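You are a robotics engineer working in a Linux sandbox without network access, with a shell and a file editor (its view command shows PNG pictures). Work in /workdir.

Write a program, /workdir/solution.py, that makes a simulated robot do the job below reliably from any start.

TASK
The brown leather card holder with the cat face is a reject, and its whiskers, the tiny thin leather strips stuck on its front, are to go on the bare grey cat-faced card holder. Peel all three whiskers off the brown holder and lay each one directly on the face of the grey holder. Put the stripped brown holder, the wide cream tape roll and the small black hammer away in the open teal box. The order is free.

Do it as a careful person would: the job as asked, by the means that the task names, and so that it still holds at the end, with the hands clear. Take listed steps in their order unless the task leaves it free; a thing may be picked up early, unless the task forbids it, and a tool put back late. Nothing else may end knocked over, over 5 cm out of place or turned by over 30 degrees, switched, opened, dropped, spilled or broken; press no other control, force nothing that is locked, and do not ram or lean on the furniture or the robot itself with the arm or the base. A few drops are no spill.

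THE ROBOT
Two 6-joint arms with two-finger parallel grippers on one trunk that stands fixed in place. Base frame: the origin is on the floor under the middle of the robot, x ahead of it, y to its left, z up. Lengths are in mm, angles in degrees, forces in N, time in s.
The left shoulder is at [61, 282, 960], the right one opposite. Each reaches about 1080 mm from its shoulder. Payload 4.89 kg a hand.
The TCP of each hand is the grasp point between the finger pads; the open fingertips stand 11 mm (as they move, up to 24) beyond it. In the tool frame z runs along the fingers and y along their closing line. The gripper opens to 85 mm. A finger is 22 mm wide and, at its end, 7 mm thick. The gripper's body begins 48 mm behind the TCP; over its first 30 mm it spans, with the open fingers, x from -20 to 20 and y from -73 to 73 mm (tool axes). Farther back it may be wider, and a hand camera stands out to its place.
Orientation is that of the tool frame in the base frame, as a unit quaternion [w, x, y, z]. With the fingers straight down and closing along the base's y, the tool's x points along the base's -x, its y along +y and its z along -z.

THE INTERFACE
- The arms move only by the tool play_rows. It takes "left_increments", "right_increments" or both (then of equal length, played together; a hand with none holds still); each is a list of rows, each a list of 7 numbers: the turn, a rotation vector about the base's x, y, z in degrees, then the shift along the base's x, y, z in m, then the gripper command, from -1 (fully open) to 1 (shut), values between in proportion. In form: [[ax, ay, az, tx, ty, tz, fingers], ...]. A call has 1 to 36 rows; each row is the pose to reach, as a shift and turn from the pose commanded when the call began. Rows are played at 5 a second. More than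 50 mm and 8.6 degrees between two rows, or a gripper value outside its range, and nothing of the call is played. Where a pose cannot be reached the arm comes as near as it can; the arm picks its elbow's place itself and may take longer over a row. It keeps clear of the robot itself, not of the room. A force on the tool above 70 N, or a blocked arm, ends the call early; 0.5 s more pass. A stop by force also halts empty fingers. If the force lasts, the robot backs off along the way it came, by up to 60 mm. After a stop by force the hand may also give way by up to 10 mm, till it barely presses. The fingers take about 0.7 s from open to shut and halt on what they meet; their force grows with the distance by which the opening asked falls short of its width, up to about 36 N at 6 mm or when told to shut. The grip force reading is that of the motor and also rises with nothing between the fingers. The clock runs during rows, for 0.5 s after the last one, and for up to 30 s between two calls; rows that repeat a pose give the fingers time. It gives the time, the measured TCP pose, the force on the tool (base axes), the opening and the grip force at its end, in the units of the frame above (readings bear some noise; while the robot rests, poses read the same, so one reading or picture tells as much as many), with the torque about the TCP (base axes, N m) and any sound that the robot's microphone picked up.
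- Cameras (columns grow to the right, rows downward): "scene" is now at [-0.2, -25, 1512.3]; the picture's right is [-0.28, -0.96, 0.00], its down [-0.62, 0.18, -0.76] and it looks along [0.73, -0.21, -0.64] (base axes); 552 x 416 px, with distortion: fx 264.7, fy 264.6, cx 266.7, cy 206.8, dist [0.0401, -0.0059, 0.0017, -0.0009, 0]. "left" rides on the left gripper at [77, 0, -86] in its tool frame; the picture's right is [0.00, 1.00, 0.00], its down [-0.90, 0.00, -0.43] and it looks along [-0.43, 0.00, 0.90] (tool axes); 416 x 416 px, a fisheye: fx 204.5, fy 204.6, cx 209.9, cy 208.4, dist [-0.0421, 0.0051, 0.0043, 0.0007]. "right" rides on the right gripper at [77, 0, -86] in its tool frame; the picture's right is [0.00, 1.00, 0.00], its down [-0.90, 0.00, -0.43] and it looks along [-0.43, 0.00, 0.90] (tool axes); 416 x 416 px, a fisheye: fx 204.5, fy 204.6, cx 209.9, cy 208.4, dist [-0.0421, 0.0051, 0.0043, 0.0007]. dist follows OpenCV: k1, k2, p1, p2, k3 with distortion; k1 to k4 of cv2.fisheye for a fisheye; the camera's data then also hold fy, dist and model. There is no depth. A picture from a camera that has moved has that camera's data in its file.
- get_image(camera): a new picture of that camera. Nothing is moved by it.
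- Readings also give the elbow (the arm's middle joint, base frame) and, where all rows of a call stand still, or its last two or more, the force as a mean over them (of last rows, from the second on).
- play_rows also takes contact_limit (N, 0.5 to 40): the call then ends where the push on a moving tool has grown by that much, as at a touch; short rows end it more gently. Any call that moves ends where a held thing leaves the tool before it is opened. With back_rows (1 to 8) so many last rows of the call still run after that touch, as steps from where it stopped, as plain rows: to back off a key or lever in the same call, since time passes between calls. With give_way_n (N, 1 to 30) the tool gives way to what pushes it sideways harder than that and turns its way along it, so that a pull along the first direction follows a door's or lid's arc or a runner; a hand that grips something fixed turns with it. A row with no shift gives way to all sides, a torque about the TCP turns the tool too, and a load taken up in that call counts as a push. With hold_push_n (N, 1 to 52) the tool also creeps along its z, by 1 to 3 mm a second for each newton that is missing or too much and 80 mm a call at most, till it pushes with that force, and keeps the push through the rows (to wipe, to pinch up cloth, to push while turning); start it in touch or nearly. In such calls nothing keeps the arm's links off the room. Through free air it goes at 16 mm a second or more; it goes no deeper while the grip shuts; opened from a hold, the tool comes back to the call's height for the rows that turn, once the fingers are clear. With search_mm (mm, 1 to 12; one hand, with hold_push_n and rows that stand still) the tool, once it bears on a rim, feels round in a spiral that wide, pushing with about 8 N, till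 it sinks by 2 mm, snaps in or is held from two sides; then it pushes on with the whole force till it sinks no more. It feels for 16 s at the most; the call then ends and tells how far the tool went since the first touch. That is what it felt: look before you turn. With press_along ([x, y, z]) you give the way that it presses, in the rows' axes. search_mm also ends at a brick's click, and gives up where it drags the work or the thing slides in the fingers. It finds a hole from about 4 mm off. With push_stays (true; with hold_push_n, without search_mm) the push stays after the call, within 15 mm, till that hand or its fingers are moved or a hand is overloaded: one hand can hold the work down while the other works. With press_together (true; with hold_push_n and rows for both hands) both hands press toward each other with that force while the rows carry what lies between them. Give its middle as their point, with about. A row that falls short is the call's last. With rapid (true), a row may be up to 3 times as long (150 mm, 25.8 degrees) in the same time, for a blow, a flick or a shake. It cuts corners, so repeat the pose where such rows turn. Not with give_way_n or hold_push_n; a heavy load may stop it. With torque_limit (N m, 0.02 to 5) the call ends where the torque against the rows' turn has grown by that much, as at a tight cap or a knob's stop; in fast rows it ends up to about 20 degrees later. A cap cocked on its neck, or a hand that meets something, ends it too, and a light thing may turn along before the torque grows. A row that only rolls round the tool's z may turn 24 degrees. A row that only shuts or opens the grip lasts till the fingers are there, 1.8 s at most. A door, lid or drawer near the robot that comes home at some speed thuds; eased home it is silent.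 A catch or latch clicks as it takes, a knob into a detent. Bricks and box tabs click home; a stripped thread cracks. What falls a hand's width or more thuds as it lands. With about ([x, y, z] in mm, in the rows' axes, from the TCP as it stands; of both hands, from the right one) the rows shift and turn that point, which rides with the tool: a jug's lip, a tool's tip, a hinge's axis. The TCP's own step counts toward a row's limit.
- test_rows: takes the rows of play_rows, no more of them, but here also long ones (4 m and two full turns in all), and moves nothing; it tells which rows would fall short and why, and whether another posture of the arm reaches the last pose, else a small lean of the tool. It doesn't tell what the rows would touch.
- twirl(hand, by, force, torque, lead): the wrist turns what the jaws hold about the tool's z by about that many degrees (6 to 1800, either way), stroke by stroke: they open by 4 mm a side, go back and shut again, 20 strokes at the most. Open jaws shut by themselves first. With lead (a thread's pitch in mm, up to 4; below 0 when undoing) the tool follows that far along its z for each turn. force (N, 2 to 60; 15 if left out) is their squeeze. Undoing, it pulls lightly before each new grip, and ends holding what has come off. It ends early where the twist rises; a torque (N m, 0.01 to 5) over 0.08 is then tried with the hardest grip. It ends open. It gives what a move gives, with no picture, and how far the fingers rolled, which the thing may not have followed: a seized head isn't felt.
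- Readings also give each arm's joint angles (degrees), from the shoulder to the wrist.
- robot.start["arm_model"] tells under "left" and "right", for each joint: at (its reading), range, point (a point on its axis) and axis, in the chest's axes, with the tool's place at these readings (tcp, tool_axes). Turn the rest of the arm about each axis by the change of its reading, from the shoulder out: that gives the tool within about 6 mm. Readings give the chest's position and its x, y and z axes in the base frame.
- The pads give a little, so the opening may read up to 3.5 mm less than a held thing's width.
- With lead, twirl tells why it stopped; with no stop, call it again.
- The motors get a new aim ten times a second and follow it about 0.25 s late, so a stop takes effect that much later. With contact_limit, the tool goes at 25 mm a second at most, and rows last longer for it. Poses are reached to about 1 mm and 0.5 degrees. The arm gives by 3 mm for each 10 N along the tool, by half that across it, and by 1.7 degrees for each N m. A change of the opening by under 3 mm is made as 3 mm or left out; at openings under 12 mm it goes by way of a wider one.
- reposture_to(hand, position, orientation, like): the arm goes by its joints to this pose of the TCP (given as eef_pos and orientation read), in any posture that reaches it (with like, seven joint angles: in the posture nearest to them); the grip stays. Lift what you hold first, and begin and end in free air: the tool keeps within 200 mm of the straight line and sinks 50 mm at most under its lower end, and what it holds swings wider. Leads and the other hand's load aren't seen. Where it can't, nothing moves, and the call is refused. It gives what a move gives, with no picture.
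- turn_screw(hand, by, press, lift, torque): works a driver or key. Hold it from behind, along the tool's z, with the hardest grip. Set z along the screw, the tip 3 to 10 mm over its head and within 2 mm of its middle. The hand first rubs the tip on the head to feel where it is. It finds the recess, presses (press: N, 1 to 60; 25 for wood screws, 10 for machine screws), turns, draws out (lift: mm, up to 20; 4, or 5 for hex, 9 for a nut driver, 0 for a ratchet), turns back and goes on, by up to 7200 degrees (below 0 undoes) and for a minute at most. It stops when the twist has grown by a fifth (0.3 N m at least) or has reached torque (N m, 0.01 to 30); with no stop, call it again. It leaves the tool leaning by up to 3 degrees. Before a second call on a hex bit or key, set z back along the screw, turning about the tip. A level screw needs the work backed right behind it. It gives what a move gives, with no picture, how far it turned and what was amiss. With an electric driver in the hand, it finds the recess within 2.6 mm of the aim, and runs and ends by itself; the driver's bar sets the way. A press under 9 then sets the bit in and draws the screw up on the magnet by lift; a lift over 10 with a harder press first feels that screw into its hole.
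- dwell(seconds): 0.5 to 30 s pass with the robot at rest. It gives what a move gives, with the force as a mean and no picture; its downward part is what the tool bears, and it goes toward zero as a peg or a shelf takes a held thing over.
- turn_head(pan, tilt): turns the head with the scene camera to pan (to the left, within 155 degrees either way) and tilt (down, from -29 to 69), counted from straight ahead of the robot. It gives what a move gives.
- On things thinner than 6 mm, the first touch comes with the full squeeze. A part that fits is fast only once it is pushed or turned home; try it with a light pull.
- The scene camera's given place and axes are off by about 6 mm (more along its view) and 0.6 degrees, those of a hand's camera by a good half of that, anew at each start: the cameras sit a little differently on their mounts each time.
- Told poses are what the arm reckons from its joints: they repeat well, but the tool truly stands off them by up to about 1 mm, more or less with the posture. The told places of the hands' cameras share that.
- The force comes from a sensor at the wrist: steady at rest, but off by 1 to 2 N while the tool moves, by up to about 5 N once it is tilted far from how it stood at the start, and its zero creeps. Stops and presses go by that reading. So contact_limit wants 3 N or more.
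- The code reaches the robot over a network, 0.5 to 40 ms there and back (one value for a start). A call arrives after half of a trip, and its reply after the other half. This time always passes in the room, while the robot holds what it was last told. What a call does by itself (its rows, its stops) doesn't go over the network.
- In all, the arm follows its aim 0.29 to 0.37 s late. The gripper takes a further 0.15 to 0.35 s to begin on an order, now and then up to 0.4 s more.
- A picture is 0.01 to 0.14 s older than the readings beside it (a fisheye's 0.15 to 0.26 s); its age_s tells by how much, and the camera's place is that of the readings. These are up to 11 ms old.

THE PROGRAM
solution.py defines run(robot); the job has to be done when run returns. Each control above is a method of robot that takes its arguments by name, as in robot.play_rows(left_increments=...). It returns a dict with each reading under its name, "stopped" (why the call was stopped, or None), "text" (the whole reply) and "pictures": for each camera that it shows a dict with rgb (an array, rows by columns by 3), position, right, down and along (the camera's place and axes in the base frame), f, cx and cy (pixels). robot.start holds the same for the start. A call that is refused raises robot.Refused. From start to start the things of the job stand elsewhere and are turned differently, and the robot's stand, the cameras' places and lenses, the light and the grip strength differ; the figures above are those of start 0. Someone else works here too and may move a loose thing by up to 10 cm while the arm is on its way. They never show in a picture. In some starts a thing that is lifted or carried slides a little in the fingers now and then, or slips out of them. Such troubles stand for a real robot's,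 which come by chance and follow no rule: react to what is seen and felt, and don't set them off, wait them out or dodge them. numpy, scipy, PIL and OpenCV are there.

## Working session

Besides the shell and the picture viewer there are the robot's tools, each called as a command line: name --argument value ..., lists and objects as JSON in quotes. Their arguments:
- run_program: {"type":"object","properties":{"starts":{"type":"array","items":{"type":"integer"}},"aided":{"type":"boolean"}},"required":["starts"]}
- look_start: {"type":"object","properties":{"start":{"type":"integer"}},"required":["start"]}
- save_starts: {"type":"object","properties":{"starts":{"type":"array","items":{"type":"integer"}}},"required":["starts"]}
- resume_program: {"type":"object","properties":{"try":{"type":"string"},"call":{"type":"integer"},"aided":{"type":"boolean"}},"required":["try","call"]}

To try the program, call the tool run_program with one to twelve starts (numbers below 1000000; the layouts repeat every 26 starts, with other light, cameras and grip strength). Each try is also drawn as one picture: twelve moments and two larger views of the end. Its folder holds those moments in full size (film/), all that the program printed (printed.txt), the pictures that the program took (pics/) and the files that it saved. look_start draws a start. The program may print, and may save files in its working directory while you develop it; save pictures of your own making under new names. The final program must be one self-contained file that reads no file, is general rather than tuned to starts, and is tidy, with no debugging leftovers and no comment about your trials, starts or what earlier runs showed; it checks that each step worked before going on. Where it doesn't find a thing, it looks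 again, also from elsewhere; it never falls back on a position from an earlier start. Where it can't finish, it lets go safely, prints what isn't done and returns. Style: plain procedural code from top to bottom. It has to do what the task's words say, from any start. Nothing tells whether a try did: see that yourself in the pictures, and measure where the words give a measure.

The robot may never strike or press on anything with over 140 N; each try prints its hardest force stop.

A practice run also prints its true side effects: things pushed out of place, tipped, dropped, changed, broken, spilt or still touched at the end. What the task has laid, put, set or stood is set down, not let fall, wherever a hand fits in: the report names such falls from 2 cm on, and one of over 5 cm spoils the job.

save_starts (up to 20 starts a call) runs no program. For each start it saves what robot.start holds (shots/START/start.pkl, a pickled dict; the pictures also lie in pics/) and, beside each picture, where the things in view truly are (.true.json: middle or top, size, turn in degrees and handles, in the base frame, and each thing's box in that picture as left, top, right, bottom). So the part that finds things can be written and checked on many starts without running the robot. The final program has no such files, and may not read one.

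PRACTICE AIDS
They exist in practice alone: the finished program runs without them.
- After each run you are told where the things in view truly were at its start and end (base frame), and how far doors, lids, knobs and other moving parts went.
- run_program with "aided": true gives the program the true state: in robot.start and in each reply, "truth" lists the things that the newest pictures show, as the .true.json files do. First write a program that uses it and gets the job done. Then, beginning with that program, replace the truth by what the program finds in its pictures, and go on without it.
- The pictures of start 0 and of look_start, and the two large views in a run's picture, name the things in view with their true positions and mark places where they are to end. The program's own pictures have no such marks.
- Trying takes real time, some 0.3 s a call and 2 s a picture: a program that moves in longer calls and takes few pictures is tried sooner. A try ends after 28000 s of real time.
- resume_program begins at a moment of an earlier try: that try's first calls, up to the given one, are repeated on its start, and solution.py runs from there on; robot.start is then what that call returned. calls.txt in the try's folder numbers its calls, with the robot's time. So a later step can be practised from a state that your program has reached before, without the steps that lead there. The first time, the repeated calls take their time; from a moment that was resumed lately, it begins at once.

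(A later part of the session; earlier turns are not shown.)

View /workdir/v.png

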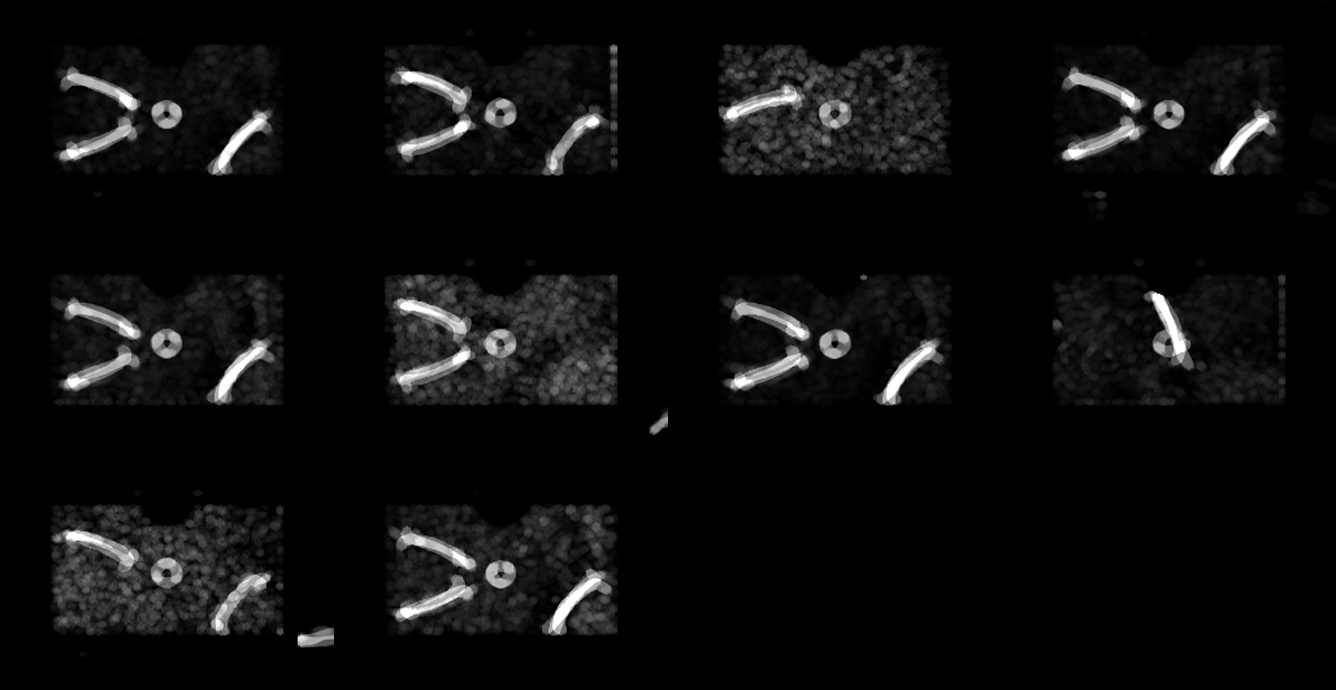

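```bash
cd /workdir && cat dev/build.sh && wc -l dev/p*.py dev/d9_debug.py && cat dev/p1_head.py && cat dev/p3_plan.py
```

```text
cd /workdir; cat dev/p1_head.py dev/p2a_cam.py dev/p2b_find.py dev/p3_plan.py dev/p4_job.py > solution.py
[ "$1" = final ] || cat dev/d9_debug.py >> solution.py
python3 -c "import ast;ast.parse(open('solution.py').read())" && wc -l solution.py
  238 dev/p1_head.py
  136 dev/p2a_cam.py
  196 dev/p2b_find.py
  231 dev/p3_plan.py
  461 dev/p4_job.py
   35 dev/d9_debug.py
 1297 total
"""Moves the three whiskers from the brown card holder to the grey one, then puts
the brown holder, the tape roll and the hammer into the teal box.

Lengths are in mm and angles in degrees. A pose is a 4 x 4 matrix in the base frame.
"""
import functools
import itertools

import cv2
import numpy as np
from scipy.optimize import least_squares
from scipy.spatial.transform import Rotation

# The bench and the things on it.
BENCH = 750.0                    # height of the bench top
FACE = 4.5                       # a card holder's face over the bench
HOLDER_LENGTH, HOLDER_WIDTH = 102.0, 75.0
WHISKER_LENGTH = 26.0
TAPE_OUTER, TAPE_INNER, TAPE_HEIGHT = 44.0, 38.5, 19.0
HAMMER_LENGTH, HEAD_LENGTH, HEAD_THICKNESS = 160.0, 55.0, 17.0
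BOX_INNER, BOX_OUTER, BOX_FLOOR, BOX_RIM = 62.0, 65.5, 4.0, 97.0

# The arms: an elbow arm with an offset wrist.
HANDS = ("right", "left")
SIDE = {"left": 1.0, "right": -1.0}
SHOULDER = {"left": np.array([60.0, 420.0, 960.0]), "right": np.array([60.0, -420.0, 960.0])}
WRIST_ASIDE, WRIST_AHEAD, WRIST_TO_TCP = 133.3, 99.7, 242.1
STRETCH_MIN, STRETCH_MAX, TWIST_MAX = 150.0, 806.0, 171.0
CAMERA_IN_TOOL = np.array([77.0, 0.0, -86.0])
OPEN, NARROW = 85.0, 14.0        # the fingers' full opening, and their opening around a whisker
FOOTPRINT = (11.0, 14.5)         # half the length and width that the fingertips then take up
LEAN = 24.0                      # how far the hand leans to pinch with the corners of its pads
WHISKER_HELD = (1.2, 6.5)        # the openings that show a whisker between them
TRAVEL = BENCH + 170.0           # TCP height at which an empty hand clears everything nearby
LOW = BENCH + 55.0               # TCP height at which it clears the flat things
HOVER = 36.0                     # height of the fingertips over a holder for a last look
OVER_RIM = BOX_RIM + 18.0        # the lift that takes a thing from the box's floor to above its rim

UP = np.array([0.0, 0.0, 1.0])
now = {}                         # the robot, its last reading and what is known so far


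class Trouble(Exception):
    """A step that could not be carried out."""


# ---------------------------------------------------------------- poses

def shift(x=0.0, y=0.0, z=0.0):
    pose = np.eye(4)
    pose[:3, 3] = x, y, z
    return pose


def turn(axis, angle):
    pose = np.eye(4)
    i, j = {"x": (1, 2), "y": (2, 0), "z": (0, 1)}[axis]
    c, s = np.cos(np.radians(angle)), np.sin(np.radians(angle))
    pose[i, i], pose[i, j], pose[j, i], pose[j, j] = c, -s, s, c
    return pose


def on_bench(x, y, yaw):
    return shift(x, y, BENCH) @ turn("z", yaw)


def yaw_of(pose):
    return np.degrees(np.arctan2(pose[1, 0], pose[0, 0]))


def pointing_down(yaw, pitch=0.0, roll=0.0):
    """Fingers down, the camera behind them as seen along yaw; pitch swings the fingers ahead."""
    return turn("z", yaw) @ turn("x", roll) @ turn("y", 180.0 - pitch)


def raised(pose, height):
    return shift(z=height) @ pose


def at_height(pose, z):
    return raised(pose, z - pose[2, 3])


def carry(poses, points):
    """Points given in the frame of each pose, in the frame that the poses are given in."""
    return points @ np.swapaxes(poses[..., :3, :3], -1, -2) + poses[..., None, :3, 3]


def places_in(pose, points):
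    """The x and the y of points of any array shape in the frame of a pose."""
    return np.moveaxis((points - pose[:3, 3]) @ pose[:3, :2], -1, 0)


def unit(vectors):
    return vectors / np.linalg.norm(vectors, axis=-1, keepdims=True)


def apart(a, b):
    return np.linalg.norm(a[:2, 3] - b[:2, 3])


def tilt_of(poses):
    return np.degrees(np.arccos(np.clip(-poses[..., 2, 2], -1.0, 1.0)))


# ---------------------------------------------------------------- the arm's shape

def wrist_axis(hand, position, along):
    """The axis of the last joint but one, and how far the arm is stretched to reach it."""
    wrist = position - WRIST_TO_TCP * along - SHOULDER[hand]
    radius = np.maximum(np.hypot(wrist[..., 0], wrist[..., 1]), WRIST_ASIDE)
    heading = np.arctan2(wrist[..., 1], wrist[..., 0]) + SIDE[hand] * np.arcsin(WRIST_ASIDE / radius)
    across = np.stack([-np.sin(heading), np.cos(heading), 0.0 * heading], -1)
    axis = unit(np.cross(along, across))
    return axis, np.linalg.norm(wrist + SIDE[hand] * WRIST_ASIDE * across - WRIST_AHEAD * axis, axis=-1)


def posture(hand, poses):
    """The arm's stretch and the twist of its last joint at these tool poses."""
    along, ahead = poses[..., :3, 2], -poses[..., :3, 0]
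    axis, stretch = wrist_axis(hand, poses[..., :3, 3], along)
    sine = np.sum(np.cross(ahead, axis) * along, -1)
    return stretch, np.degrees(np.arctan2(sine, np.sum(ahead * axis, -1)))


def reachable(hand, poses, spare=0.0):
    stretch, twist = posture(hand, poses)
    return (stretch > STRETCH_MIN + spare) & (stretch < STRETCH_MAX - spare) & (np.abs(twist) < TWIST_MAX - spare / 2)


def fingertip(width):
    """How far the fingertips stand beyond the TCP at this opening."""
    return np.sqrt(57.5 ** 2 - (width / 2 - 5.7) ** 2) - 33.0


@functools.lru_cache
def hand_outline(width):
    """Points on the outside of the fingers, the gripper's body and the camera, in the tool frame."""
    tip, half = fingertip(width), width / 2
    elbow = (14.0, 62.0 + width * 0.08, -64.0 - width * 0.28)
    finger = [(11.0, half + 7.5, tip), (11.0, half + 13.0, tip - 34.0), (14.0, half + 31.5, tip - 50.0), elbow,
              (14.0, 55.0, -100.0)]
    link = [(20.0, half + 10.0, tip - 42.0), (20.0, 20.0, -66.0), (30.0, 38.0, -66.0), (32.0, 32.0, -240.0)]
    points = []
    for chain in (finger, link):
        for a, b in zip(chain, chain[1:]):
            points += list(np.linspace(a, b, 6))
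    points = [p * (sx, sy, 1) for p in points for sx in (1, -1) for sy in (1, -1)]
    for along in (0.0, 0.35):
        points += [CAMERA_IN_TOOL * (1 - along, 1, 1) + corner
                   for corner in itertools.product((-16, 16), (-22, 22), (-30, 10))]
    return np.unique(np.round(points, 1), axis=0)


# ---------------------------------------------------------------- moving

def note(reading):
    now["reading"] = reading
    return reading


def tool(hand):
    """The measured pose of a hand's TCP."""
    w, x, y, z = now["reading"][hand + "_orientation"]
    pose = shift(*now["reading"][hand + "_eef_pos"])
    pose[:3, :3] = Rotation.from_quat([x, y, z, w]).as_matrix()
    return pose


def opening(hand):
    return now["reading"][hand + "_width"]


def play(hand, poses, **options):
    """Plays one call's worth of poses; returns why it stopped, or None."""
    start = now["aim"][hand]
    grip = float(np.clip(1.0 - 2.0 * now["width"][hand] / OPEN, -1.0, 1.0))
    rows = []
    for pose in poses:
        spin = Rotation.from_matrix(pose[:3, :3] @ start[:3, :3].T).as_rotvec(degrees=True)
        rows.append([*spin.tolist(), *((pose[:3, 3] - start[:3, 3]) / 1000.0).tolist(), grip])
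    reading = note(now["robot"].play_rows(**{hand + "_increments": rows}, **options))
    astray = np.linalg.norm(tool(hand)[:3, 3] - poses[-1][:3, 3]) > 4.0
    now["aim"][hand] = tool(hand) if reading["stopped"] or astray or "hold_push_n" in options else poses[-1]
    return reading["stopped"]


def way_between(hand, start, goal):
    """Closely spaced poses along a straight line; a long turn keeps within the last joint's range."""
    t = np.linspace(0.0, 1.0, 400)[:, None]
    poses = np.tile(np.eye(4), (len(t), 1, 1))
    poses[:, :3, 3] = (1 - t) * start[:3, 3] + t * goal[:3, 3]
    first, last = posture(hand, start)[1], posture(hand, goal)[1]
    if abs(last - first) < 45.0:
        spin = Rotation.from_matrix(goal[:3, :3] @ start[:3, :3].T).as_rotvec()
        poses[:, :3, :3] = Rotation.from_rotvec(t * spin).as_matrix() @ start[:3, :3]
    else:
        along = unit((1 - t) * start[:3, 2] + t * goal[:3, 2])
        axis = wrist_axis(hand, poses[:, :3, 3], along)[0]
        twist = np.radians((1 - t) * first + t * last)
        back = -(np.cos(twist) * axis + np.sin(twist) * np.cross(axis, along))
        poses[:, :3, :3] = np.stack([back, np.cross(along, back), along], -1)
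    return poses


def go(hand, *goals, width=None, step=40.0, settle=0, **options):
    """Moves through the goals, at most step mm a row; returns why it stopped, or None."""
    if width is not None:
        now["width"][hand] = width
    rows, start = [], now["aim"][hand]
    for goal in goals:
        poses = way_between(hand, start, goal)
        spins = Rotation.from_matrix(poses[1:, :3, :3] @ np.swapaxes(poses[:-1, :3, :3], 1, 2)).magnitude()
        lengths = np.linalg.norm(np.diff(poses[:, :3, 3], axis=0), axis=1)
        effort = np.cumsum(np.maximum(np.degrees(spins) / 7.5, lengths / step) + 1e-9)
        marks = np.linspace(0.0, effort[-1], int(np.ceil(effort[-1])) + 1)[1:-1]
        rows += list(poses[np.searchsorted(effort, marks) + 1]) + [goal]
        start = goal
    rows += [start] * settle
    for part in np.array_split(np.array(rows), int(np.ceil(len(rows) / 22))):
        stopped = play(hand, part, **options)
        if stopped:
            return stopped
    return None


def set_fingers(hand, width):
    now["width"][hand] = width
    return play(hand, [now["aim"][hand]] * 6)


def touch(hand, goal, step=1.5, force=3.0):
    """Moves slowly towards the goal; tells whether it met something on the way."""
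    return go(hand, goal, step=step, contact_limit=force) is not None


def press(hand, force):
    play(hand, [now["aim"][hand]] * 5, hold_push_n=force)


# ---------------------------------------------------------------- ways to take and to place

def resting(pose, points, z):
    """The pose, raised or lowered until the lowest of its points lies at height z."""
    return raised(pose, z - carry(pose, points)[:, 2].min())


def pad_corners(width):
    return np.array([(x, y * (width / 2 + 7.5), fingertip(width)) for x in (-11, 11) for y in (-1, 1)])


def pinch(x, y, yaw, pitch, roll, width, z):
    """A tool pose whose fingertips reach down to height z with their lowest stretch at (x, y)."""
    pose = pointing_down(yaw, pitch, roll)
    lowest = np.array([np.clip(pitch / 15.0, -1.0, 1.0) * 7.0, 0.0, fingertip(width)])
    pose[:2, 3] = np.array([x, y]) - (pose[:3, :3] @ lowest)[:2]
    return resting(pose, pad_corners(width), z)


def nearness(poses):
    """How far places in the box's frame lie from its middle towards the robot."""
    return poses[..., :2, 3] @ unit(np.linalg.inv(now["box"])[:2, 3])


def holder_ways():
    """The holder is taken across its pocket near one end and let in with its other end first."""
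    body = np.array([(x * 51.0, y * 37.5, z) for x in (-1, 1) for y in (-1, 1) for z in (0.0, FACE)])
    grasps, places = [], []
    for end, flip, pitch in itertools.product((0, 180), (0, 180), range(0, 41, 8)):
        grasp = shift(0.0, -8.0) @ turn("z", end) @ pinch(-36.0, 0.0, flip, -pitch if flip else pitch, 0.0, 59.0, 0.0)
        grasps.append((grasp, 0.2 * pitch + 5.0 * (flip == 0), end))
    for end, side, slope, ahead, aside in itertools.product((0, 180), range(0, 360, 90), range(30, 66, 4),
                                                            range(-8, 25, 8), (-6, 0, 6)):
        place = turn("z", side) @ shift(ahead, aside) @ turn("y", slope) @ turn("z", end)
        short = max(45.0 - ahead - 51.0 * np.cos(np.radians(slope)), 0.0)
        places.append((resting(place, body, BOX_FLOOR), 1.5 * slope + 2.0 * short, end))
    return dict(body=body, grasps=grasps, places=places, wide=70.0, held=(52.0, 66.0), free=68.0, feel=8.0, leeway=14.0)


def tape_ways():
    """The roll is taken by its wall and let in with its other side first, towards the box's near corner."""
    body = np.array([(x, y, z) for x, y in circle(TAPE_OUTER)[::2] for z in (0.0, TAPE_HEIGHT)])
    wall = (TAPE_OUTER + TAPE_INNER) / 2
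    grasps, places = [], []
    for around in range(0, 360, 30):
        for flip, pitch in itertools.product((0, 180), (-30, -15, 0, 15, 30)):
            grasp = turn("z", around) @ pinch(0.0, wall, flip, pitch, 0.0, 6.0, 6.0 - abs(pitch) / 15.0)
            grasps.append((grasp, 0.4 * abs(pitch) + clutter(now["tape roll"] @ turn("z", around) @ shift(0.0, 58.0)), around))
        for side, slope, x, y in itertools.product(range(0, 360, 45), (6, 12, 18, 24), (-10, 0, 10), (-10, 0, 10)):
            place = shift(x, y) @ turn("z", side) @ turn("x", slope) @ turn("z", -around)
            places.append((resting(place, body, BOX_FLOOR), slope - 0.5 * nearness(place), around))
    return dict(body=body, grasps=grasps, places=places, wide=22.0, held=(2.0, 12.0), free=16.0, feel=0.0, leeway=20.0)


def clutter(pose):
    """How unlike the bare cloth the latest picture looks around a place where a finger is to go down."""
    level, seen = top_down(now["views"][-1], grid(pose, 22, 12, 2.0), "level")
    around, seen_around = top_down(now["views"][-1], grid(pose, 120, 120, 8.0), "level")
    if not seen.any():
        return 20.0
    return 15.0 * (np.percentile(level[seen] @ DULLER, 80) - np.percentile(around[seen_around] @ DULLER, 15))


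def hammer_ways():
    """The hammer is longer than the box: it goes in head first and leans from corner to corner."""
    half, radius = HAMMER_LENGTH / 2, HEAD_THICKNESS / 2
    body = np.array([(x - half + radius, y * HEAD_LENGTH / 2, z + radius) for y in (-1, 1)
                     for x, z in ((radius, 0), (-radius, 0), (0, radius), (0, -radius))]
                    + [(x, y, 1.0) for x in np.linspace(-60.0, half, 15) for y in (-7.0, 7.0)])
    grasps, places = [], []
    for x, flip, pitch, roll in itertools.product((-20, -5, 10, 25, 40), (0, 180), range(-40, 41, 10), range(-24, 25, 12)):
        grasp = pinch(x, 0.0, flip, pitch, roll, 14.0, 1.0)
        grasps.append((grasp, 0.5 * (x + 20) + 30.0 * (x > 25) + 0.5 * abs(pitch) + 2.0 * abs(roll), 0))
    for corner, slope, gap, roll in itertools.product(range(45, 360, 90), (35, 40, 45, 52, 60), (40, 46, 54), (-20, 0, 20)):
        head = turn("z", corner) @ shift(gap - BOX_INNER * 2 ** 0.5)
        place = head @ turn("y", -slope) @ turn("x", roll) @ shift(half - radius, 0.0, -radius)
        cost = slope + max(gap, 46) + 0.15 * nearness(head) + 1.5 * abs(roll)
        places.append((resting(place, body, BOX_FLOOR), cost, 0))
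    return dict(body=body, grasps=grasps, places=places, wide=38.0, held=(7.0, 20.0), free=28.0, feel=0.0, leeway=40.0)


WAYS = {"brown holder": holder_ways, "tape roll": tape_ways, "hammer": hammer_ways}


def room_inside(poses, points):
    """How far points that enter the box stay from its walls; the poses are in the box's frame."""
    spots = carry(poses, points)
    return np.maximum(BOX_INNER - np.abs(spots[..., :2]).max(-1), spots[..., 2] - BOX_RIM).min(-1)


def room_outside(poses, width):
    """How far a hand at these poses stays from the outside of the box."""
    if "box" not in now:
        return np.full(poses.shape[:-2], np.inf)
    spots = carry(np.linalg.inv(now["box"]) @ poses, hand_outline(width))
    return np.maximum(np.abs(spots[..., :2]).max(-1) - BOX_OUTER, spots[..., 2] - BOX_RIM).min(-1)


def best_drop(hand, ways, grasp, key, spare):
    """The cheapest placement in the box for a thing held at this grasp, as its cost and the tool's pose."""
    places = np.array([place for place, _, other in ways["places"] if other == key])
    costs = np.array([cost for _, cost, other in ways["places"] if other == key])
    drops = now["box"] @ places @ grasp
    good = reachable(hand, drops, spare) & reachable(hand, raised(drops, OVER_RIM), spare)
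    if not good.any():
        return np.inf, None
    places, drops, costs = places[good], drops[good], costs[good]
    room = np.minimum(room_inside(places, ways["body"]), room_inside(places @ grasp, hand_outline(ways["free"])))
    costs = costs + 0.15 * tilt_of(drops) + 3.0 * np.maximum(8.0 - room, 0.0) + np.where(room < 3.5, np.inf, 0.0)
    return costs.min(), drops[np.argmin(costs)]


def best_grasp(name, ways, hands):
    """The hand and the grasp that bring a thing into the box with the least tilting and the most room."""
    body = hand_outline(ways["wide"])
    options = []
    for hand, (grasp, cost, key) in itertools.product(hands, ways["grasps"]):
        pick = now[name] @ grasp
        if not (reachable(hand, pick, 6.0) and reachable(hand, at_height(pick, TRAVEL), 6.0)):
            continue
        if carry(pick, body)[body[:, 2] < -30.0, 2].min() < BENCH + 22.0 or room_outside(pick, ways["wide"]) < 8.0:
            continue
        cost += sum(40.0 * (apart(pick, failed) < 25.0) for failed in now["failed"])
        options.append((cost + best_drop(hand, ways, grasp, key, 6.0)[0] + 10.0 * (hand != now["hand"]), hand, grasp, key))
    cost, hand, grasp, key = min(options, key=lambda option: option[0], default=(np.inf, None, None, None))
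    if not np.isfinite(cost):
        raise Trouble(f"neither arm can bring the {name} into the box")
    return hand, grasp, key


def gaps_to(poses, points, half_x, half_y):
    """How far points stay outside a rectangle around each pose."""
    if not len(points):
        return np.full(poses.shape[:-2], np.inf)
    local = np.abs(carry(np.linalg.inv(poses), np.asarray(points)))
    return np.maximum(local[..., 0] - half_x, local[..., 1] - half_y).min(-1)


def points_of(whiskers):
    return [point for whisker in whiskers for point in carry(whisker, STRIP)]


def cheapest(hand, poses, costs, what):
    """The number of the cheapest tool pose that is in reach and clear of the box."""
    costs = costs + 0.02 * np.abs(posture(hand, poses)[1] - posture(hand, now["aim"][hand])[1])
    for index in np.argsort(np.where(reachable(hand, poses, 4.0), costs, np.inf))[:3000]:
        if reachable(hand, poses[index], 4.0) and room_outside(poses[index], NARROW) > 8.0:
            return index
    raise Trouble("the hand can't get to " + what)


def relief(points, whiskers=(), margin=0.0):
    """How high the holders and these whiskers stand over the bench, at the points or within a margin of them."""
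    height = np.zeros(points.shape[:-1])
    for holder in holders_out():
        x, y = places_in(holder, points)
        nose = np.hypot(x, y + 7.5) < 4.5 + margin
        lip = 0.2 * np.maximum(y + margin - 11.0, 0.0) * (np.abs(x) < 35.0 + margin)
        height += (FACE - 0.5 + nose + lip) * (np.abs(x) < 51.0 + margin) * (np.abs(y + 7.5) < 30.0 + margin)
    for whisker in whiskers:
        x, y = places_in(whisker, points)
        height += 6.0 * (np.abs(x) < WHISKER_LENGTH / 2 + margin) * (np.abs(y) < 2.5 + margin)
    return height


def ridge_of(whisker):
    """Points along the arched top of a whisker, as it rests on what lies under it."""
    along = np.linspace(-1.0, 1.0, 27)
    points = carry(whisker, along[:, None] * STRIP[-1])
    lines = np.linspace(-4.0, 4.0, 33)[:, None] * along
    lines += (relief(points) - lines).max(1, keepdims=True)
    points[:, 2] = BENCH + lines[np.argmin(lines.mean(1))] + 3.0 - 2.0 * along ** 2
    return points


def rise_to_rest(picks, width, whiskers, margin):
    """How far each tool pose must be raised for its fingertips, closing from this width, to rest on the ground."""
    sole = [(x, y, fingertip(NARROW)) for x in np.linspace(-11.0, 11.0, 12) for y in np.linspace(-1.0, 1.0, 9) * (width / 2 + 7.5)]
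    soles = carry(picks, np.array(sole))
    return (BENCH + relief(soles, whiskers, margin) - soles[..., 2]).max(1)


def whisker_grasp(hand, base, whiskers, others):
    """The whisker that is best taken first, the grasp on it, and how much higher the fingers will meet the ground.

    A whisker is curved and rolls out of pads that span all of it, so it is taken by one half.
    Where there is no level ground for that, the hand leans and pinches with the corners of its pads.
    """
    shapes = [(x, 0.0, 0.12 * (abs(x) - 9.0) ** 2) for x in range(-16, 17)]
    shapes += [(x, pitch, now.get("leancost", 3.0) + 0.04 * x * x) for x in range(-10, 11) for pitch in (-LEAN, LEAN)]
    grasps = np.array([pinch(x, 0.0, flip, pitch, 0.0, NARROW, 0.0) for x, pitch, _ in shapes for flip in (0, 180)])
    placed = [now[base] @ whisker for whisker in whiskers + others]
    poses, rises, costs = [], [], []
    for index, whisker in enumerate(placed[:len(whiskers)]):
        picks, cost = whisker @ grasps, np.repeat([cost for _, _, cost in shapes], 2)
        crowd = placed[:index] + placed[index + 1:]
        for margin, weight in ((0.5, 8.0), (2.0, 3.0)):
            ridge = ridge_of(whisker) - rise_to_rest(picks, NARROW - 6.0, [], margin)[:, None, None] * UP
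            x, _, z = np.moveaxis(carry(np.linalg.inv(picks), ridge), -1, 0)
            bite = np.where(np.abs(x) < FOOTPRINT[0] - 1.0, fingertip(NARROW) - z, -10.0).max(1)
            rise = rise_to_rest(picks, NARROW, [], margin)
            trodden = rise_to_rest(picks, NARROW, crowd, margin + 1.0) - rise_to_rest(picks, NARROW, [], margin + 1.0)
            cost = cost + weight * (np.maximum(2.8 - bite, 0.0) + trodden) + 0.5 * np.maximum(rise, 0.0)
        for failed in now["failed"]:
            cost += 8.0 * (np.linalg.norm(picks[:, :2, 3] - failed[:2, 3], axis=1) < 5.0)
        poses, rises, costs = poses + list(picks), rises + list(rise), costs + list(cost)
    best = cheapest(hand, np.array(poses), np.array(costs), "a whisker")
    now["cost"] = costs[best]
    return best // len(grasps), grasps[best % len(grasps)], rises[best]


def whisker_place(hand, grasp, laid):
    """Where on the grey holder's face the held whisker goes: beside the nose, and clear of those laid before."""
    x, y, yaw = np.reshape(np.meshgrid(np.arange(-34, 35, 4), np.arange(-28, 13, 2), np.arange(0, 360, 10)), (3, -1))
    places = np.tile(np.eye(4), (len(x), 1, 1))
    places[:, :3, :3] = Rotation.from_rotvec(yaw[:, None] * UP, degrees=True).as_matrix()
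    places[:, :3, 3] = np.c_[x, y, np.full(len(x), FACE)]
    costs = np.min([np.hypot(x - a, y - b) + 0.3 * np.abs((yaw - angle + 90) % 180 - 90)
                    for a, b, angle in ((-26, 4, -10), (-26, -18, 10), (26, -8, 0))], 0)
    costs += 4.0 * np.maximum(5.0 - gaps_to(places @ grasp, points_of(laid), *FOOTPRINT), 0.0)
    costs += 4.0 * np.maximum(4.0 - gaps_to(places, points_of(laid) + list(NOSE), WHISKER_LENGTH / 2, 2.5), 0.0)
    costs += 10.0 * np.maximum(5.0 - inside_face(places), 0.0)
    return places[cheapest(hand, now["grey holder"] @ places @ grasp, costs, "the grey holder's face")]


def inside_face(whiskers, parts=STRIP):
    """How far whiskers, given in a holder's frame, stay inside the edge of its face."""
    points = carry(whiskers, parts)
    return np.minimum(50.0 - np.abs(points[..., 0]), 29.0 - np.abs(points[..., 1] + 7.5)).min(-1)
```

```bash
cd /workdir && cat dev/p4_job.py
```

```text
# ---------------------------------------------------------------- getting about

def move(hand, *goals, **options):
    stopped = go(hand, *goals, **options)
    if stopped:
        raise Trouble(stopped)


def shifted_along_arm(hand, poses, distances):
    """Copies of the poses, moved level away from the shoulder by each of the distances."""
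    poses = np.repeat(poses[..., None, :, :], len(distances), -3)
    poses[..., :2, 3] += np.asarray(distances)[:, None] * unit(poses[..., :2, 3] - SHOULDER[hand][:2])
    return poses


def within_reach(hand, pose):
    poses = shifted_along_arm(hand, pose, sorted(range(-300, 300, 5), key=abs))
    stretch = posture(hand, poses)[0]
    return poses[np.argmax((stretch > STRETCH_MIN) & (stretch < STRETCH_MAX))]


def travel(hand, goal, width=None, lowest=TRAVEL, **options):
    """Goes up, across and down to the goal; crosses no lower than told, and high enough to clear the box."""
    start, width = now["aim"][hand], now["width"][hand] if width is None else width
    for height in np.arange(lowest, max(lowest, TRAVEL) + 61.0, 20.0):
        up, over = (within_reach(hand, at_height(pose, max(pose[2, 3], height))) for pose in (start, goal))
        if room_outside(way_between(hand, up, over)[::12], max(width, now["width"][hand])).min() > 8.0:
            break
    legs = [pose for pose, end in ((up, start), (over, goal)) if pose[2, 3] > end[2, 3] + 1.0]
    if legs and legs[0] is up and width > now["width"][hand]:
        move(hand, legs.pop(0), **options)
    move(hand, *legs, goal, width=width, **{"settle": 2, **options})


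def park(hand):
    travel(hand, shift(530.0, SIDE[hand] * 500.0, BENCH + 400.0) @ pointing_down(0.0), OPEN, settle=0)


def use(hand):
    """Clears the way for a hand and, the first time, finds how its camera sits from views of the bench."""
    if now["hand"] != hand:
        park(HANDS[hand == HANDS[0]])
        now["hand"] = hand
    if hand not in now["surveys"]:
        near, far = now["survey line"]
        views = []
        for part, height, twist, pitch in ((0.1, 280, -80, 0), (1.0, 280, 80, 0), (0.5, 230, 0, 10),
                                           (0.3, 260, 130, 0), (0.7, 260, -130, 0)):
            views.append(look_at(near + part * (far - near), height, twist, pitch))
            if len(views) >= 3 and calibrate(views):
                break
        now["surveys"][hand] = views


# ---------------------------------------------------------------- looking

def look():
    hand = now["hand"]
    now["views"].append(as_view(hand, now["robot"].get_image(camera=hand)["pictures"][hand]))
    return now["views"][-1]


def viewpoint(target, height, yaw, pitch):
    """The tool pose that puts the camera at this height, with the target in clear view beside the fingers."""
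    pose = pointing_down(yaw, pitch)
    eye = on_bench(*target[:2], yaw) @ shift(-height * np.tan(np.radians(pitch + 10.0)), 0.0, height)
    pose[:3, 3] = eye[:3, 3] - pose[:3, :3] @ CAMERA_IN_TOOL
    return pose


def look_at(target, height, twist=None, pitch=0):
    """Takes a picture of a point on the bench from above, as nearly as the arm allows."""
    hand = now["hand"]
    twist = posture(hand, now["aim"][hand])[1] if twist is None else twist
    pulls = np.array([0, -20, 20, -50, 50, -90, 90, -140, 140, -200, -300, -450])
    choices = list(itertools.product((0, 40, 110), range(0, 360, 15), (-15, 0, 10, 20, 30)))
    poses = shifted_along_arm(hand, np.array([viewpoint(target, height + more, *rest) for more, *rest in choices]), pulls)
    costs = (np.array([0.5 * more + abs(lean - pitch) for more, _, lean in choices])[:, None] + 0.6 * np.abs(pulls)
             + 0.2 * np.abs(posture(hand, poses)[1] - twist) + np.where(reachable(hand, poses, 12.0), 0.0, np.inf))
    for pose in poses.reshape(-1, 4, 4)[np.argsort(costs.ravel())]:
        if room_outside(pose, OPEN) > 15.0:
            travel(hand, pose, OPEN)
            return look()


def sightings(name, views):
    """Where these views seem to show a thing, the best match first."""
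    found = []
    for view in views:
        eye = camera_pose(view)
        ahead = np.clip((BENCH - eye[2, 3]) / min(eye[2, 2], -0.5) * (0.5 if view["fisheye"] else 1.0), 0.0, None)
        centre = np.r_[(eye[:3, 3] + ahead * eye[:3, 2])[:2], BENCH]
        found.append(spot(view, name, centre, min(1.4 * (eye[2, 3] - BENCH), 600.0)))
    return [pose for pose, match in sorted(found, key=lambda fit: -fit[1]) if match > 0.68 * SURE[name]]


def follow(name, leads, height):
    """Looks from close above at places where a thing may be; gives the view that shows it for sure, or None."""
    tried = []
    while leads and len(tried) < 5:
        lead = leads.pop(0)
        looks = sum(apart(lead, other) < 40.0 for other in tried)
        if looks < 2:
            tried.append(lead)
            twist = (posture(now["hand"], now["aim"][now["hand"]])[1] + 270.0) % 360.0 - 180.0 if looks else None
            view = look_at(lead[:3, 3], height, twist)
            pose, match = spot(view, name, lead[:3, 3], 130.0)
            if match > SURE[name] and apart(pose, lead) < 50.0:
                now[name] = pose
                return view
            leads = sightings(name, [view]) + leads
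    return None


def locate(name, height=260.0):
    """Finds a thing from close above: where it was, where pictures hint at it, or else all over the bench."""
    hand, known = now["hand"], [now[other][:3, 3] for other in (name, "box", "brown holder") if other in now]
    view = follow(name, [now[name]] if name in now else sightings(name, now["views"][:3] + now["views"][3:][-4:]), height)
    lookouts = [np.array([x, y, BENCH]) for x in (420, 660, 900) for y in range(-720, 721, 240)
                if 300.0 < np.hypot(x, y - SHOULDER[hand][1]) < 1050.0]
    lookouts = sorted(lookouts, key=lambda point: np.linalg.norm(point - (known or [tool(hand)[:3, 3]])[0]))[:9]
    while view is None and lookouts:
        view = follow(name, sightings(name, [look_at(lookouts.pop(0), 380.0)]), height)
    if view is None:
        raise Trouble(f"the {name} is nowhere to be seen")
    return view


def still_there(name, view, slack):
    """Updates a thing's pose from a view that may show it only in part; tells whether it has stayed put."""
    before = now[name]
    pose, match = fit_outline(view, name, before)
    if match < SURE[name] or apart(pose, before) > 5.0:
        other, better = spot(view, name, before[:3, 3], 125.0)
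        if better > match + 0.05:
            pose, match = other, better
    if match < 0.78 * SURE[name]:
        raise Trouble(f"the {name} is not where it was")
    now[name] = pose
    return np.abs(carry(pose, STRIP * 4) - carry(before, STRIP * 4)).max() < slack or (
        SHAPES[name][1] == 1 and apart(pose, before) < slack)


def look_past(name, hover, **options):
    """Goes near a pose that hovers over a thing, but to where the fingers don't hide the thing, and looks."""
    hand = now["hand"]
    middle = now[name][:3, 3] + SHAPES[name][0] * UP
    poses = np.array([shift(x, y) @ hover for x in range(-150, 151, 10) for y in range(-150, 151, 10)])
    x, y, z = (carry(np.linalg.inv(poses), middle[None])[:, 0] - CAMERA_IN_TOOL).T
    hidden = np.maximum(np.degrees(np.arctan2(-x, z)) - 19.0, 0.0) + np.maximum(np.degrees(np.arctan2(np.abs(y), z)) - 15.0, 0.0)
    costs = hidden + 0.05 * np.linalg.norm(poses[:, :2, 3] - hover[:2, 3], axis=1)
    travel(hand, poses[cheapest(hand, poses, costs, "the " + name)], min(now["width"][hand], NARROW), **options)
    return look()


# ---------------------------------------------------------------- the whiskers

def whiskers_on_brown(first_side):
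    """Looks at the brown holder's face from close by and from three sides."""
    hand, name = now["hand"], "brown holder"
    locate(name)
    poses = []
    for side in range(first_side, first_side + 360, 120):
        options = [viewpoint(now[name][:3, 3], height, yaw_of(now[name]) + side + more, 28)
                   for height in (90, 110) for more in (0, 20, -20, 40, -40)]
        poses += [pose for pose in options if reachable(hand, pose, 6.0) and room_outside(pose, OPEN) > 15.0][:1]
    backwards = posture(hand, now["aim"][hand])[1] > 0.0
    seen = []
    for pose in sorted(poses, key=lambda pose: posture(hand, pose)[1], reverse=bool(backwards)):
        travel(hand, pose, OPEN, lowest=LOW + 25.0)
        view = look()
        if not still_there(name, view, 20.0):
            raise Trouble("the brown holder was moved")
        seen.append((view, now[name]))
    if len(seen) < 2:
        raise Trouble("the brown holder can't be seen from close by")
    calibrate(now["surveys"][hand] + [view for view, _ in seen])
    return stuck_whiskers(seen)


def whiskers_on_grey():
    """The whiskers that lie well on the grey holder's face and those that lie askew, in its frame."""
    view = locate("grey holder", 150.0)
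    laid, askew = [], []
    for whisker in loose_whiskers(view, now["grey holder"], grid(shift(0.0, 0.0, FACE), 66, 54, STRIP_CELL)):
        clear = gaps_to(whisker, points_of(laid) + list(NOSE), WHISKER_LENGTH / 2 - 2.0, 0.5) > 0.0
        (laid if clear and inside_face(whisker) > -1.0 else askew).append(whisker)
    return laid, askew


def dropped_whiskers():
    """Searches the bench outwards from the holders; gives the first whisker that two views agree on."""
    brown, grey = now["brown holder"][:3, 3], now["grey holder"][:3, 3]
    middle = on_bench(*((brown + grey) / 2)[:2], np.degrees(np.arctan2(*(grey - brown)[1::-1])))
    spots = [(0, 0), (-85, 0), (85, 0), (0, 85), (0, -85)] + list(circle(210.0)[::6])
    for target in carry(middle, np.insert(np.array(spots, float), 2, 0.0, axis=1)):
        for whisker in loose_whiskers(look_at(target, 160.0), now["bench"], grid(shift(*target[:2]), 110, 110, STRIP_CELL)):
            placed = now["bench"] @ whisker
            misses = sum(apart(placed, failed) < 20.0 for failed in now["failed"])
            if misses < 4 and inside_face(np.linalg.inv(now["grey holder"]) @ placed) < -1.0:
                view = look_at(placed[:3, 3], 140.0)
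                roll, match = spot(view, "tape roll", placed[:3, 3], 60.0)
                if match > 0.7 * SURE["tape roll"] and abs(apart(roll, placed) - TAPE_INNER) < 14.0:
                    continue
                for again in loose_whiskers(view, now["bench"], grid(shift(*whisker[:3, 3]), 45, 45, STRIP_CELL)):
                    if gaps_to(whisker, [again[:3, 3]], 6.0, 3.0) < 0.0:
                        return [again]
    now["searches"] += 1
    raise Trouble("a whisker is nowhere to be seen")


def take_whisker(base, whiskers, others):
    """Pinches one of the whiskers with the fingertips pressed on its ground, and peels it off; gives the grasp."""
    hand = now["hand"]
    index, grasp, rise = whisker_grasp(hand, base, whiskers, others)
    hover = raised(now[base] @ whiskers[index] @ grasp, HOVER)
    if base != "bench" and not still_there(base, look_past(base, hover, lowest=LOW), 20.0):
        raise Trouble(f"the {base} was moved")
    pick = raised(now[base] @ whiskers.pop(index) @ grasp, rise)
    travel(hand, raised(pick, 8.0), NARROW, lowest=LOW, step=25.0, settle=1)
    now["failed"].append(pick)
    if not touch(hand, raised(pick, -8.0)) or tool(hand)[2, 3] > pick[2, 3] + 2.0:
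        raise Trouble("the fingers found no level ground beside the whisker")
    for width in (8.0, 0.0):
        press(hand, 3.5)
        set_fingers(hand, width)
    now["origin"] = pick
    check_hold(hand, WHISKER_HELD, "whisker")
    now["failed"].pop()
    move(hand, raised(now["aim"][hand], 10.0), step=2.5, settle=1)
    check_hold(hand, WHISKER_HELD, "whisker")
    return grasp


def lay_whisker(grasp, laid):
    hand, name = now["hand"], "grey holder"
    for _ in range(3):
        place = whisker_place(hand, grasp, laid)
        if still_there(name, look_past(name, raised(now[name] @ place @ grasp, HOVER), lowest=LOW), 8.0):
            break
    else:
        raise Trouble("the grey holder keeps moving")
    drop = now[name] @ place @ grasp
    travel(hand, raised(drop, 7.0), lowest=LOW, step=25.0, settle=1)
    check_hold(hand, WHISKER_HELD, "whisker")
    if not touch(hand, raised(drop, -4.0)):
        raise Trouble("the grey holder's face was not felt")
    move(hand, raised(now["aim"][hand], 0.8))
    release(hand, NARROW - 1.0)
    move(hand, raised(now["aim"][hand], 12.0), step=4.0)


def move_whiskers():
    """Goes on until three whiskers are seen lying on the grey holder's face."""
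    stuck, due = [], None
    for round_ in range(14):
        laid, askew = whiskers_on_grey()
        if len(laid) >= 3 and not stuck:
            now["stripped"] = True
            return
        if now["searches"] >= 2:
            break
        try:
            if len(laid) != due and "brown holder" not in now["stowed"]:
                due = None
                stuck = whiskers_on_brown(-90 + 60 * round_)[:3 - len(laid)]
                now["stripped"] = not stuck
            due = len(laid) + 1
            if stuck:
                grasp = take_whisker("brown holder", stuck, [])
            elif askew:
                grasp = take_whisker("grey holder", askew, laid)
            else:
                grasp = take_whisker("bench", dropped_whiskers(), [])
            lay_whisker(grasp, laid)
        except Trouble as trouble:
            recover(trouble)
    raise Trouble("not all three whiskers lie on the grey holder")


# ---------------------------------------------------------------- holding and letting go

def check_hold(hand, widths, name):
    if not widths[0] < opening(hand) < widths[1]:
        raise Trouble(f"the {name} is not between the fingers")


def release(hand, width):
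    set_fingers(hand, width)
    now["origin"] = None


def recover(trouble):
    """Sets down what is still in the fingers where it was taken from, and lifts the hand clear."""
    print("Trying again:", trouble)
    hand, origin = now["hand"], now["origin"]
    if origin is not None and opening(hand) > 1.0:
        try:
            if apart(now["aim"][hand], origin) > 10.0:
                travel(hand, raised(origin, 45.0), lowest=TRAVEL + 30.0, step=25.0, settle=0)
            touch(hand, raised(origin, -2.0), step=3.0)
        except Trouble as more:
            print("While setting it down:", more)
    if origin is not None:
        release(hand, min(opening(hand) + 11.0, OPEN))
    go(hand, within_reach(hand, at_height(now["aim"][hand], max(now["aim"][hand][2, 3], TRAVEL))), step=25.0)


# ---------------------------------------------------------------- into the box

def take(name):
    """Grips a thing in a way that lets it go into the box, and lifts it; gives that way."""
    hand = best_grasp(name, WAYS[name](), HANDS)[0]
    if hand != now["hand"]:
        use(hand)
        locate("box")
        locate(name)
    ways = WAYS[name]()
    hand, grasp, key = best_grasp(name, ways, [hand])
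    travel(hand, raised(now[name] @ grasp, 60.0), ways["wide"])
    if not still_there(name, look(), 10.0):
        raise Trouble(f"the {name} was moved")
    pick = now[name] @ grasp
    reach_gain = fingertip(np.mean(ways["held"])) - fingertip(ways["wide"])
    move(hand, raised(pick, 24.0 if name != "brown holder" else 8.0), step=20.0)
    if touch(hand, raised(pick, -ways["feel"]), step=2.0):
        if now["aim"][hand][2, 3] > pick[2, 3] + 5.0:
            now["failed"].append(pick)
            raise Trouble(f"the fingers came down on something beside the {name}")
        move(hand, raised(now["aim"][hand], max(reach_gain - 0.8, 0.5)))
    set_fingers(hand, 0.0)
    now["origin"] = pick
    move(hand, raised(now["aim"][hand], 25.0), step=6.0, settle=1)
    if not ways["held"][0] < opening(hand) < ways["held"][1]:
        now["failed"].append(pick)
    check_hold(hand, ways["held"], name)
    return ways, grasp, key


def lower_into_box(name, ways, grasp, key):
    hand = now["hand"]
    for _ in range(4):
        cost, drop = best_drop(hand, ways, grasp, key, 0.0)
        if not np.isfinite(cost):
            raise Trouble(f"the {name} won't go into the box as it is held")
        above = raised(drop, OVER_RIM)
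        before = now["box"]
        if still_there("box", look_past("box", above, lowest=above[2, 3], step=25.0), 6.0):
            break
    else:
        raise Trouble("the box keeps moving")
    drop = now["box"] @ np.linalg.inv(before) @ drop
    move(hand, raised(drop, OVER_RIM), step=25.0, settle=1)
    check_hold(hand, ways["held"], name)
    depths = np.arange(0.0, 11.0)
    lower = np.linalg.inv(now["box"]) @ np.array([raised(drop, -depth) for depth in depths])
    depth = np.max(depths * (room_inside(lower, hand_outline(ways["free"])) > 3.0))
    stopped = go(hand, raised(drop, -depth), step=4.0, contact_limit=3.0)
    if now["aim"][hand][2, 3] > drop[2, 3] + ways["leeway"]:
        go(hand, raised(drop, OVER_RIM), step=15.0)
        raise Trouble(f"the {name} stopped short of the box's floor: {stopped}")
    for _ in range(3):
        release(hand, ways["free"])
        if opening(hand) > ways["free"] - 2.5:
            break
        # The box's walls bar the fingers, and the box would come up with them.
        set_fingers(hand, 0.0)
        move(hand, raised(now["aim"][hand], 6.0), step=3.0)
    move(hand, raised(drop, OVER_RIM), step=15.0)


def shows_in_box(view, name):
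    """The roll shows as a pale ring, the holder as a brown patch and the hammer as a long, unbroken dark line."""
    if name == "tape roll":
        fits = [spot(view, name, now["box"][:3, 3] + height * UP, 24.0) for height in (6.0, 14.0)]
        return max(match for _, match in fits) > 0.4
    level, seen = top_down(view, grid(raised(now["box"], BOX_RIM), 58, 58, 1.0), "level")
    if name == "brown holder":
        return np.sum(seen & (redness(level) > 0.25)) > 250
    pale, runs = np.percentile(level[seen, 0], 90), []
    for yaw in range(0, 180, 4):
        points = grid(turn("z", yaw) @ shift(z=BOX_RIM), 84, 40, 2.0)
        level, seen = top_down(view, carry(now["box"], points), "level")
        red = np.where(seen & (np.abs(points[..., :2]).max(-1) < 59.0), level[..., 0], pale)
        runs.append(cv2.dilate(cv2.blur(red, (3, 2)), np.ones((1, 55), np.uint8)).min())
    return min(runs) < pale - 0.95


def put_away(name):
    """Goes on until the thing is seen inside the box."""
    locate(name)
    for _ in range(7):
        if np.abs(carry(np.linalg.inv(now["box"]), now[name][None, :3, 3])[0, :2]).max() < BOX_INNER:
            break
        try:
            lower_into_box(name, *take(name))
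        except Trouble as trouble:
            below = on_bench(*tool(now["hand"])[:2, 3], 0.0)
            recover(trouble)
            if follow(name, [now[name], below], 260.0) is not None:
                continue
        if shows_in_box(locate("box", 290.0), name):
            break
        locate(name)
    else:
        raise Trouble(f"the {name} is not in the box")
    now["stowed"].append(name)


# ---------------------------------------------------------------- the job

def get_bearings():
    """Finds the box and the holders, and takes up the hand that reaches both holders."""
    now["hand"] = HANDS[0]
    park(HANDS[1])
    locate("brown holder")
    near = now["brown holder"][:3, 3]
    towards = [pose[:3, 3] - near for pose in sightings("box", now["views"][:3]) if apart(pose, now["brown holder"]) > 100.0]
    now["survey line"] = near, near + 240.0 * unit((towards + [near])[0] * (1.0, 1.0, 0.0))
    use(HANDS[0])
    locate("box", 290.0)
    locate("grey holder", 150.0)
    picks = np.array([raised(now[name], 30.0) @ pointing_down(0.0) for name in ("brown holder", "grey holder")])
    stretches = {hand: posture(hand, picks)[0] for hand in HANDS}
    spares = {hand: min(STRETCH_MAX - stretch.max(), stretch.min() - STRETCH_MIN) for hand, stretch in stretches.items()}
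    use(max(HANDS, key=lambda hand: min(spares[hand], 40.0)))


def attempt(what, step, *arguments):
    """Runs a step; where it fails, lets go and says so."""
    try:
        step(*arguments)
        return True
    except (Trouble, now["robot"].Refused) as trouble:
        print(f"Not done: {what} ({trouble})")
        if now["origin"] is not None:
            recover(trouble)
        return False


def run(robot):
    now.clear()
    now.update(robot=robot, reading=robot.start, bench=shift(z=BENCH), mount={}, surveys={}, failed=[], stowed=[])
    now.update(aim={hand: tool(hand) for hand in HANDS}, width=dict.fromkeys(HANDS, OPEN))
    now.update(origin=None, searches=0, stripped=False)
    now["views"] = [as_view(camera, picture) for camera, picture in robot.start["pictures"].items()]
    if attempt("the whole job", get_bearings):
        whisker_hand = now["hand"]
        laid = attempt("moving the whiskers", move_whiskers)
        if now["stripped"]:
            attempt("putting the brown holder away", put_away, "brown holder")
        else:
            print("Not done: putting the brown holder away (it may still carry a whisker)")
        attempt("putting the tape roll away", put_away, "tape roll")
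        attempt("putting the hammer away", put_away, "hammer")
        if laid:
            attempt("changing hands", use, whisker_hand)
            attempt("keeping the whiskers on the grey holder", move_whiskers)
    attempt("drawing the hand back", park, now["hand"])
```

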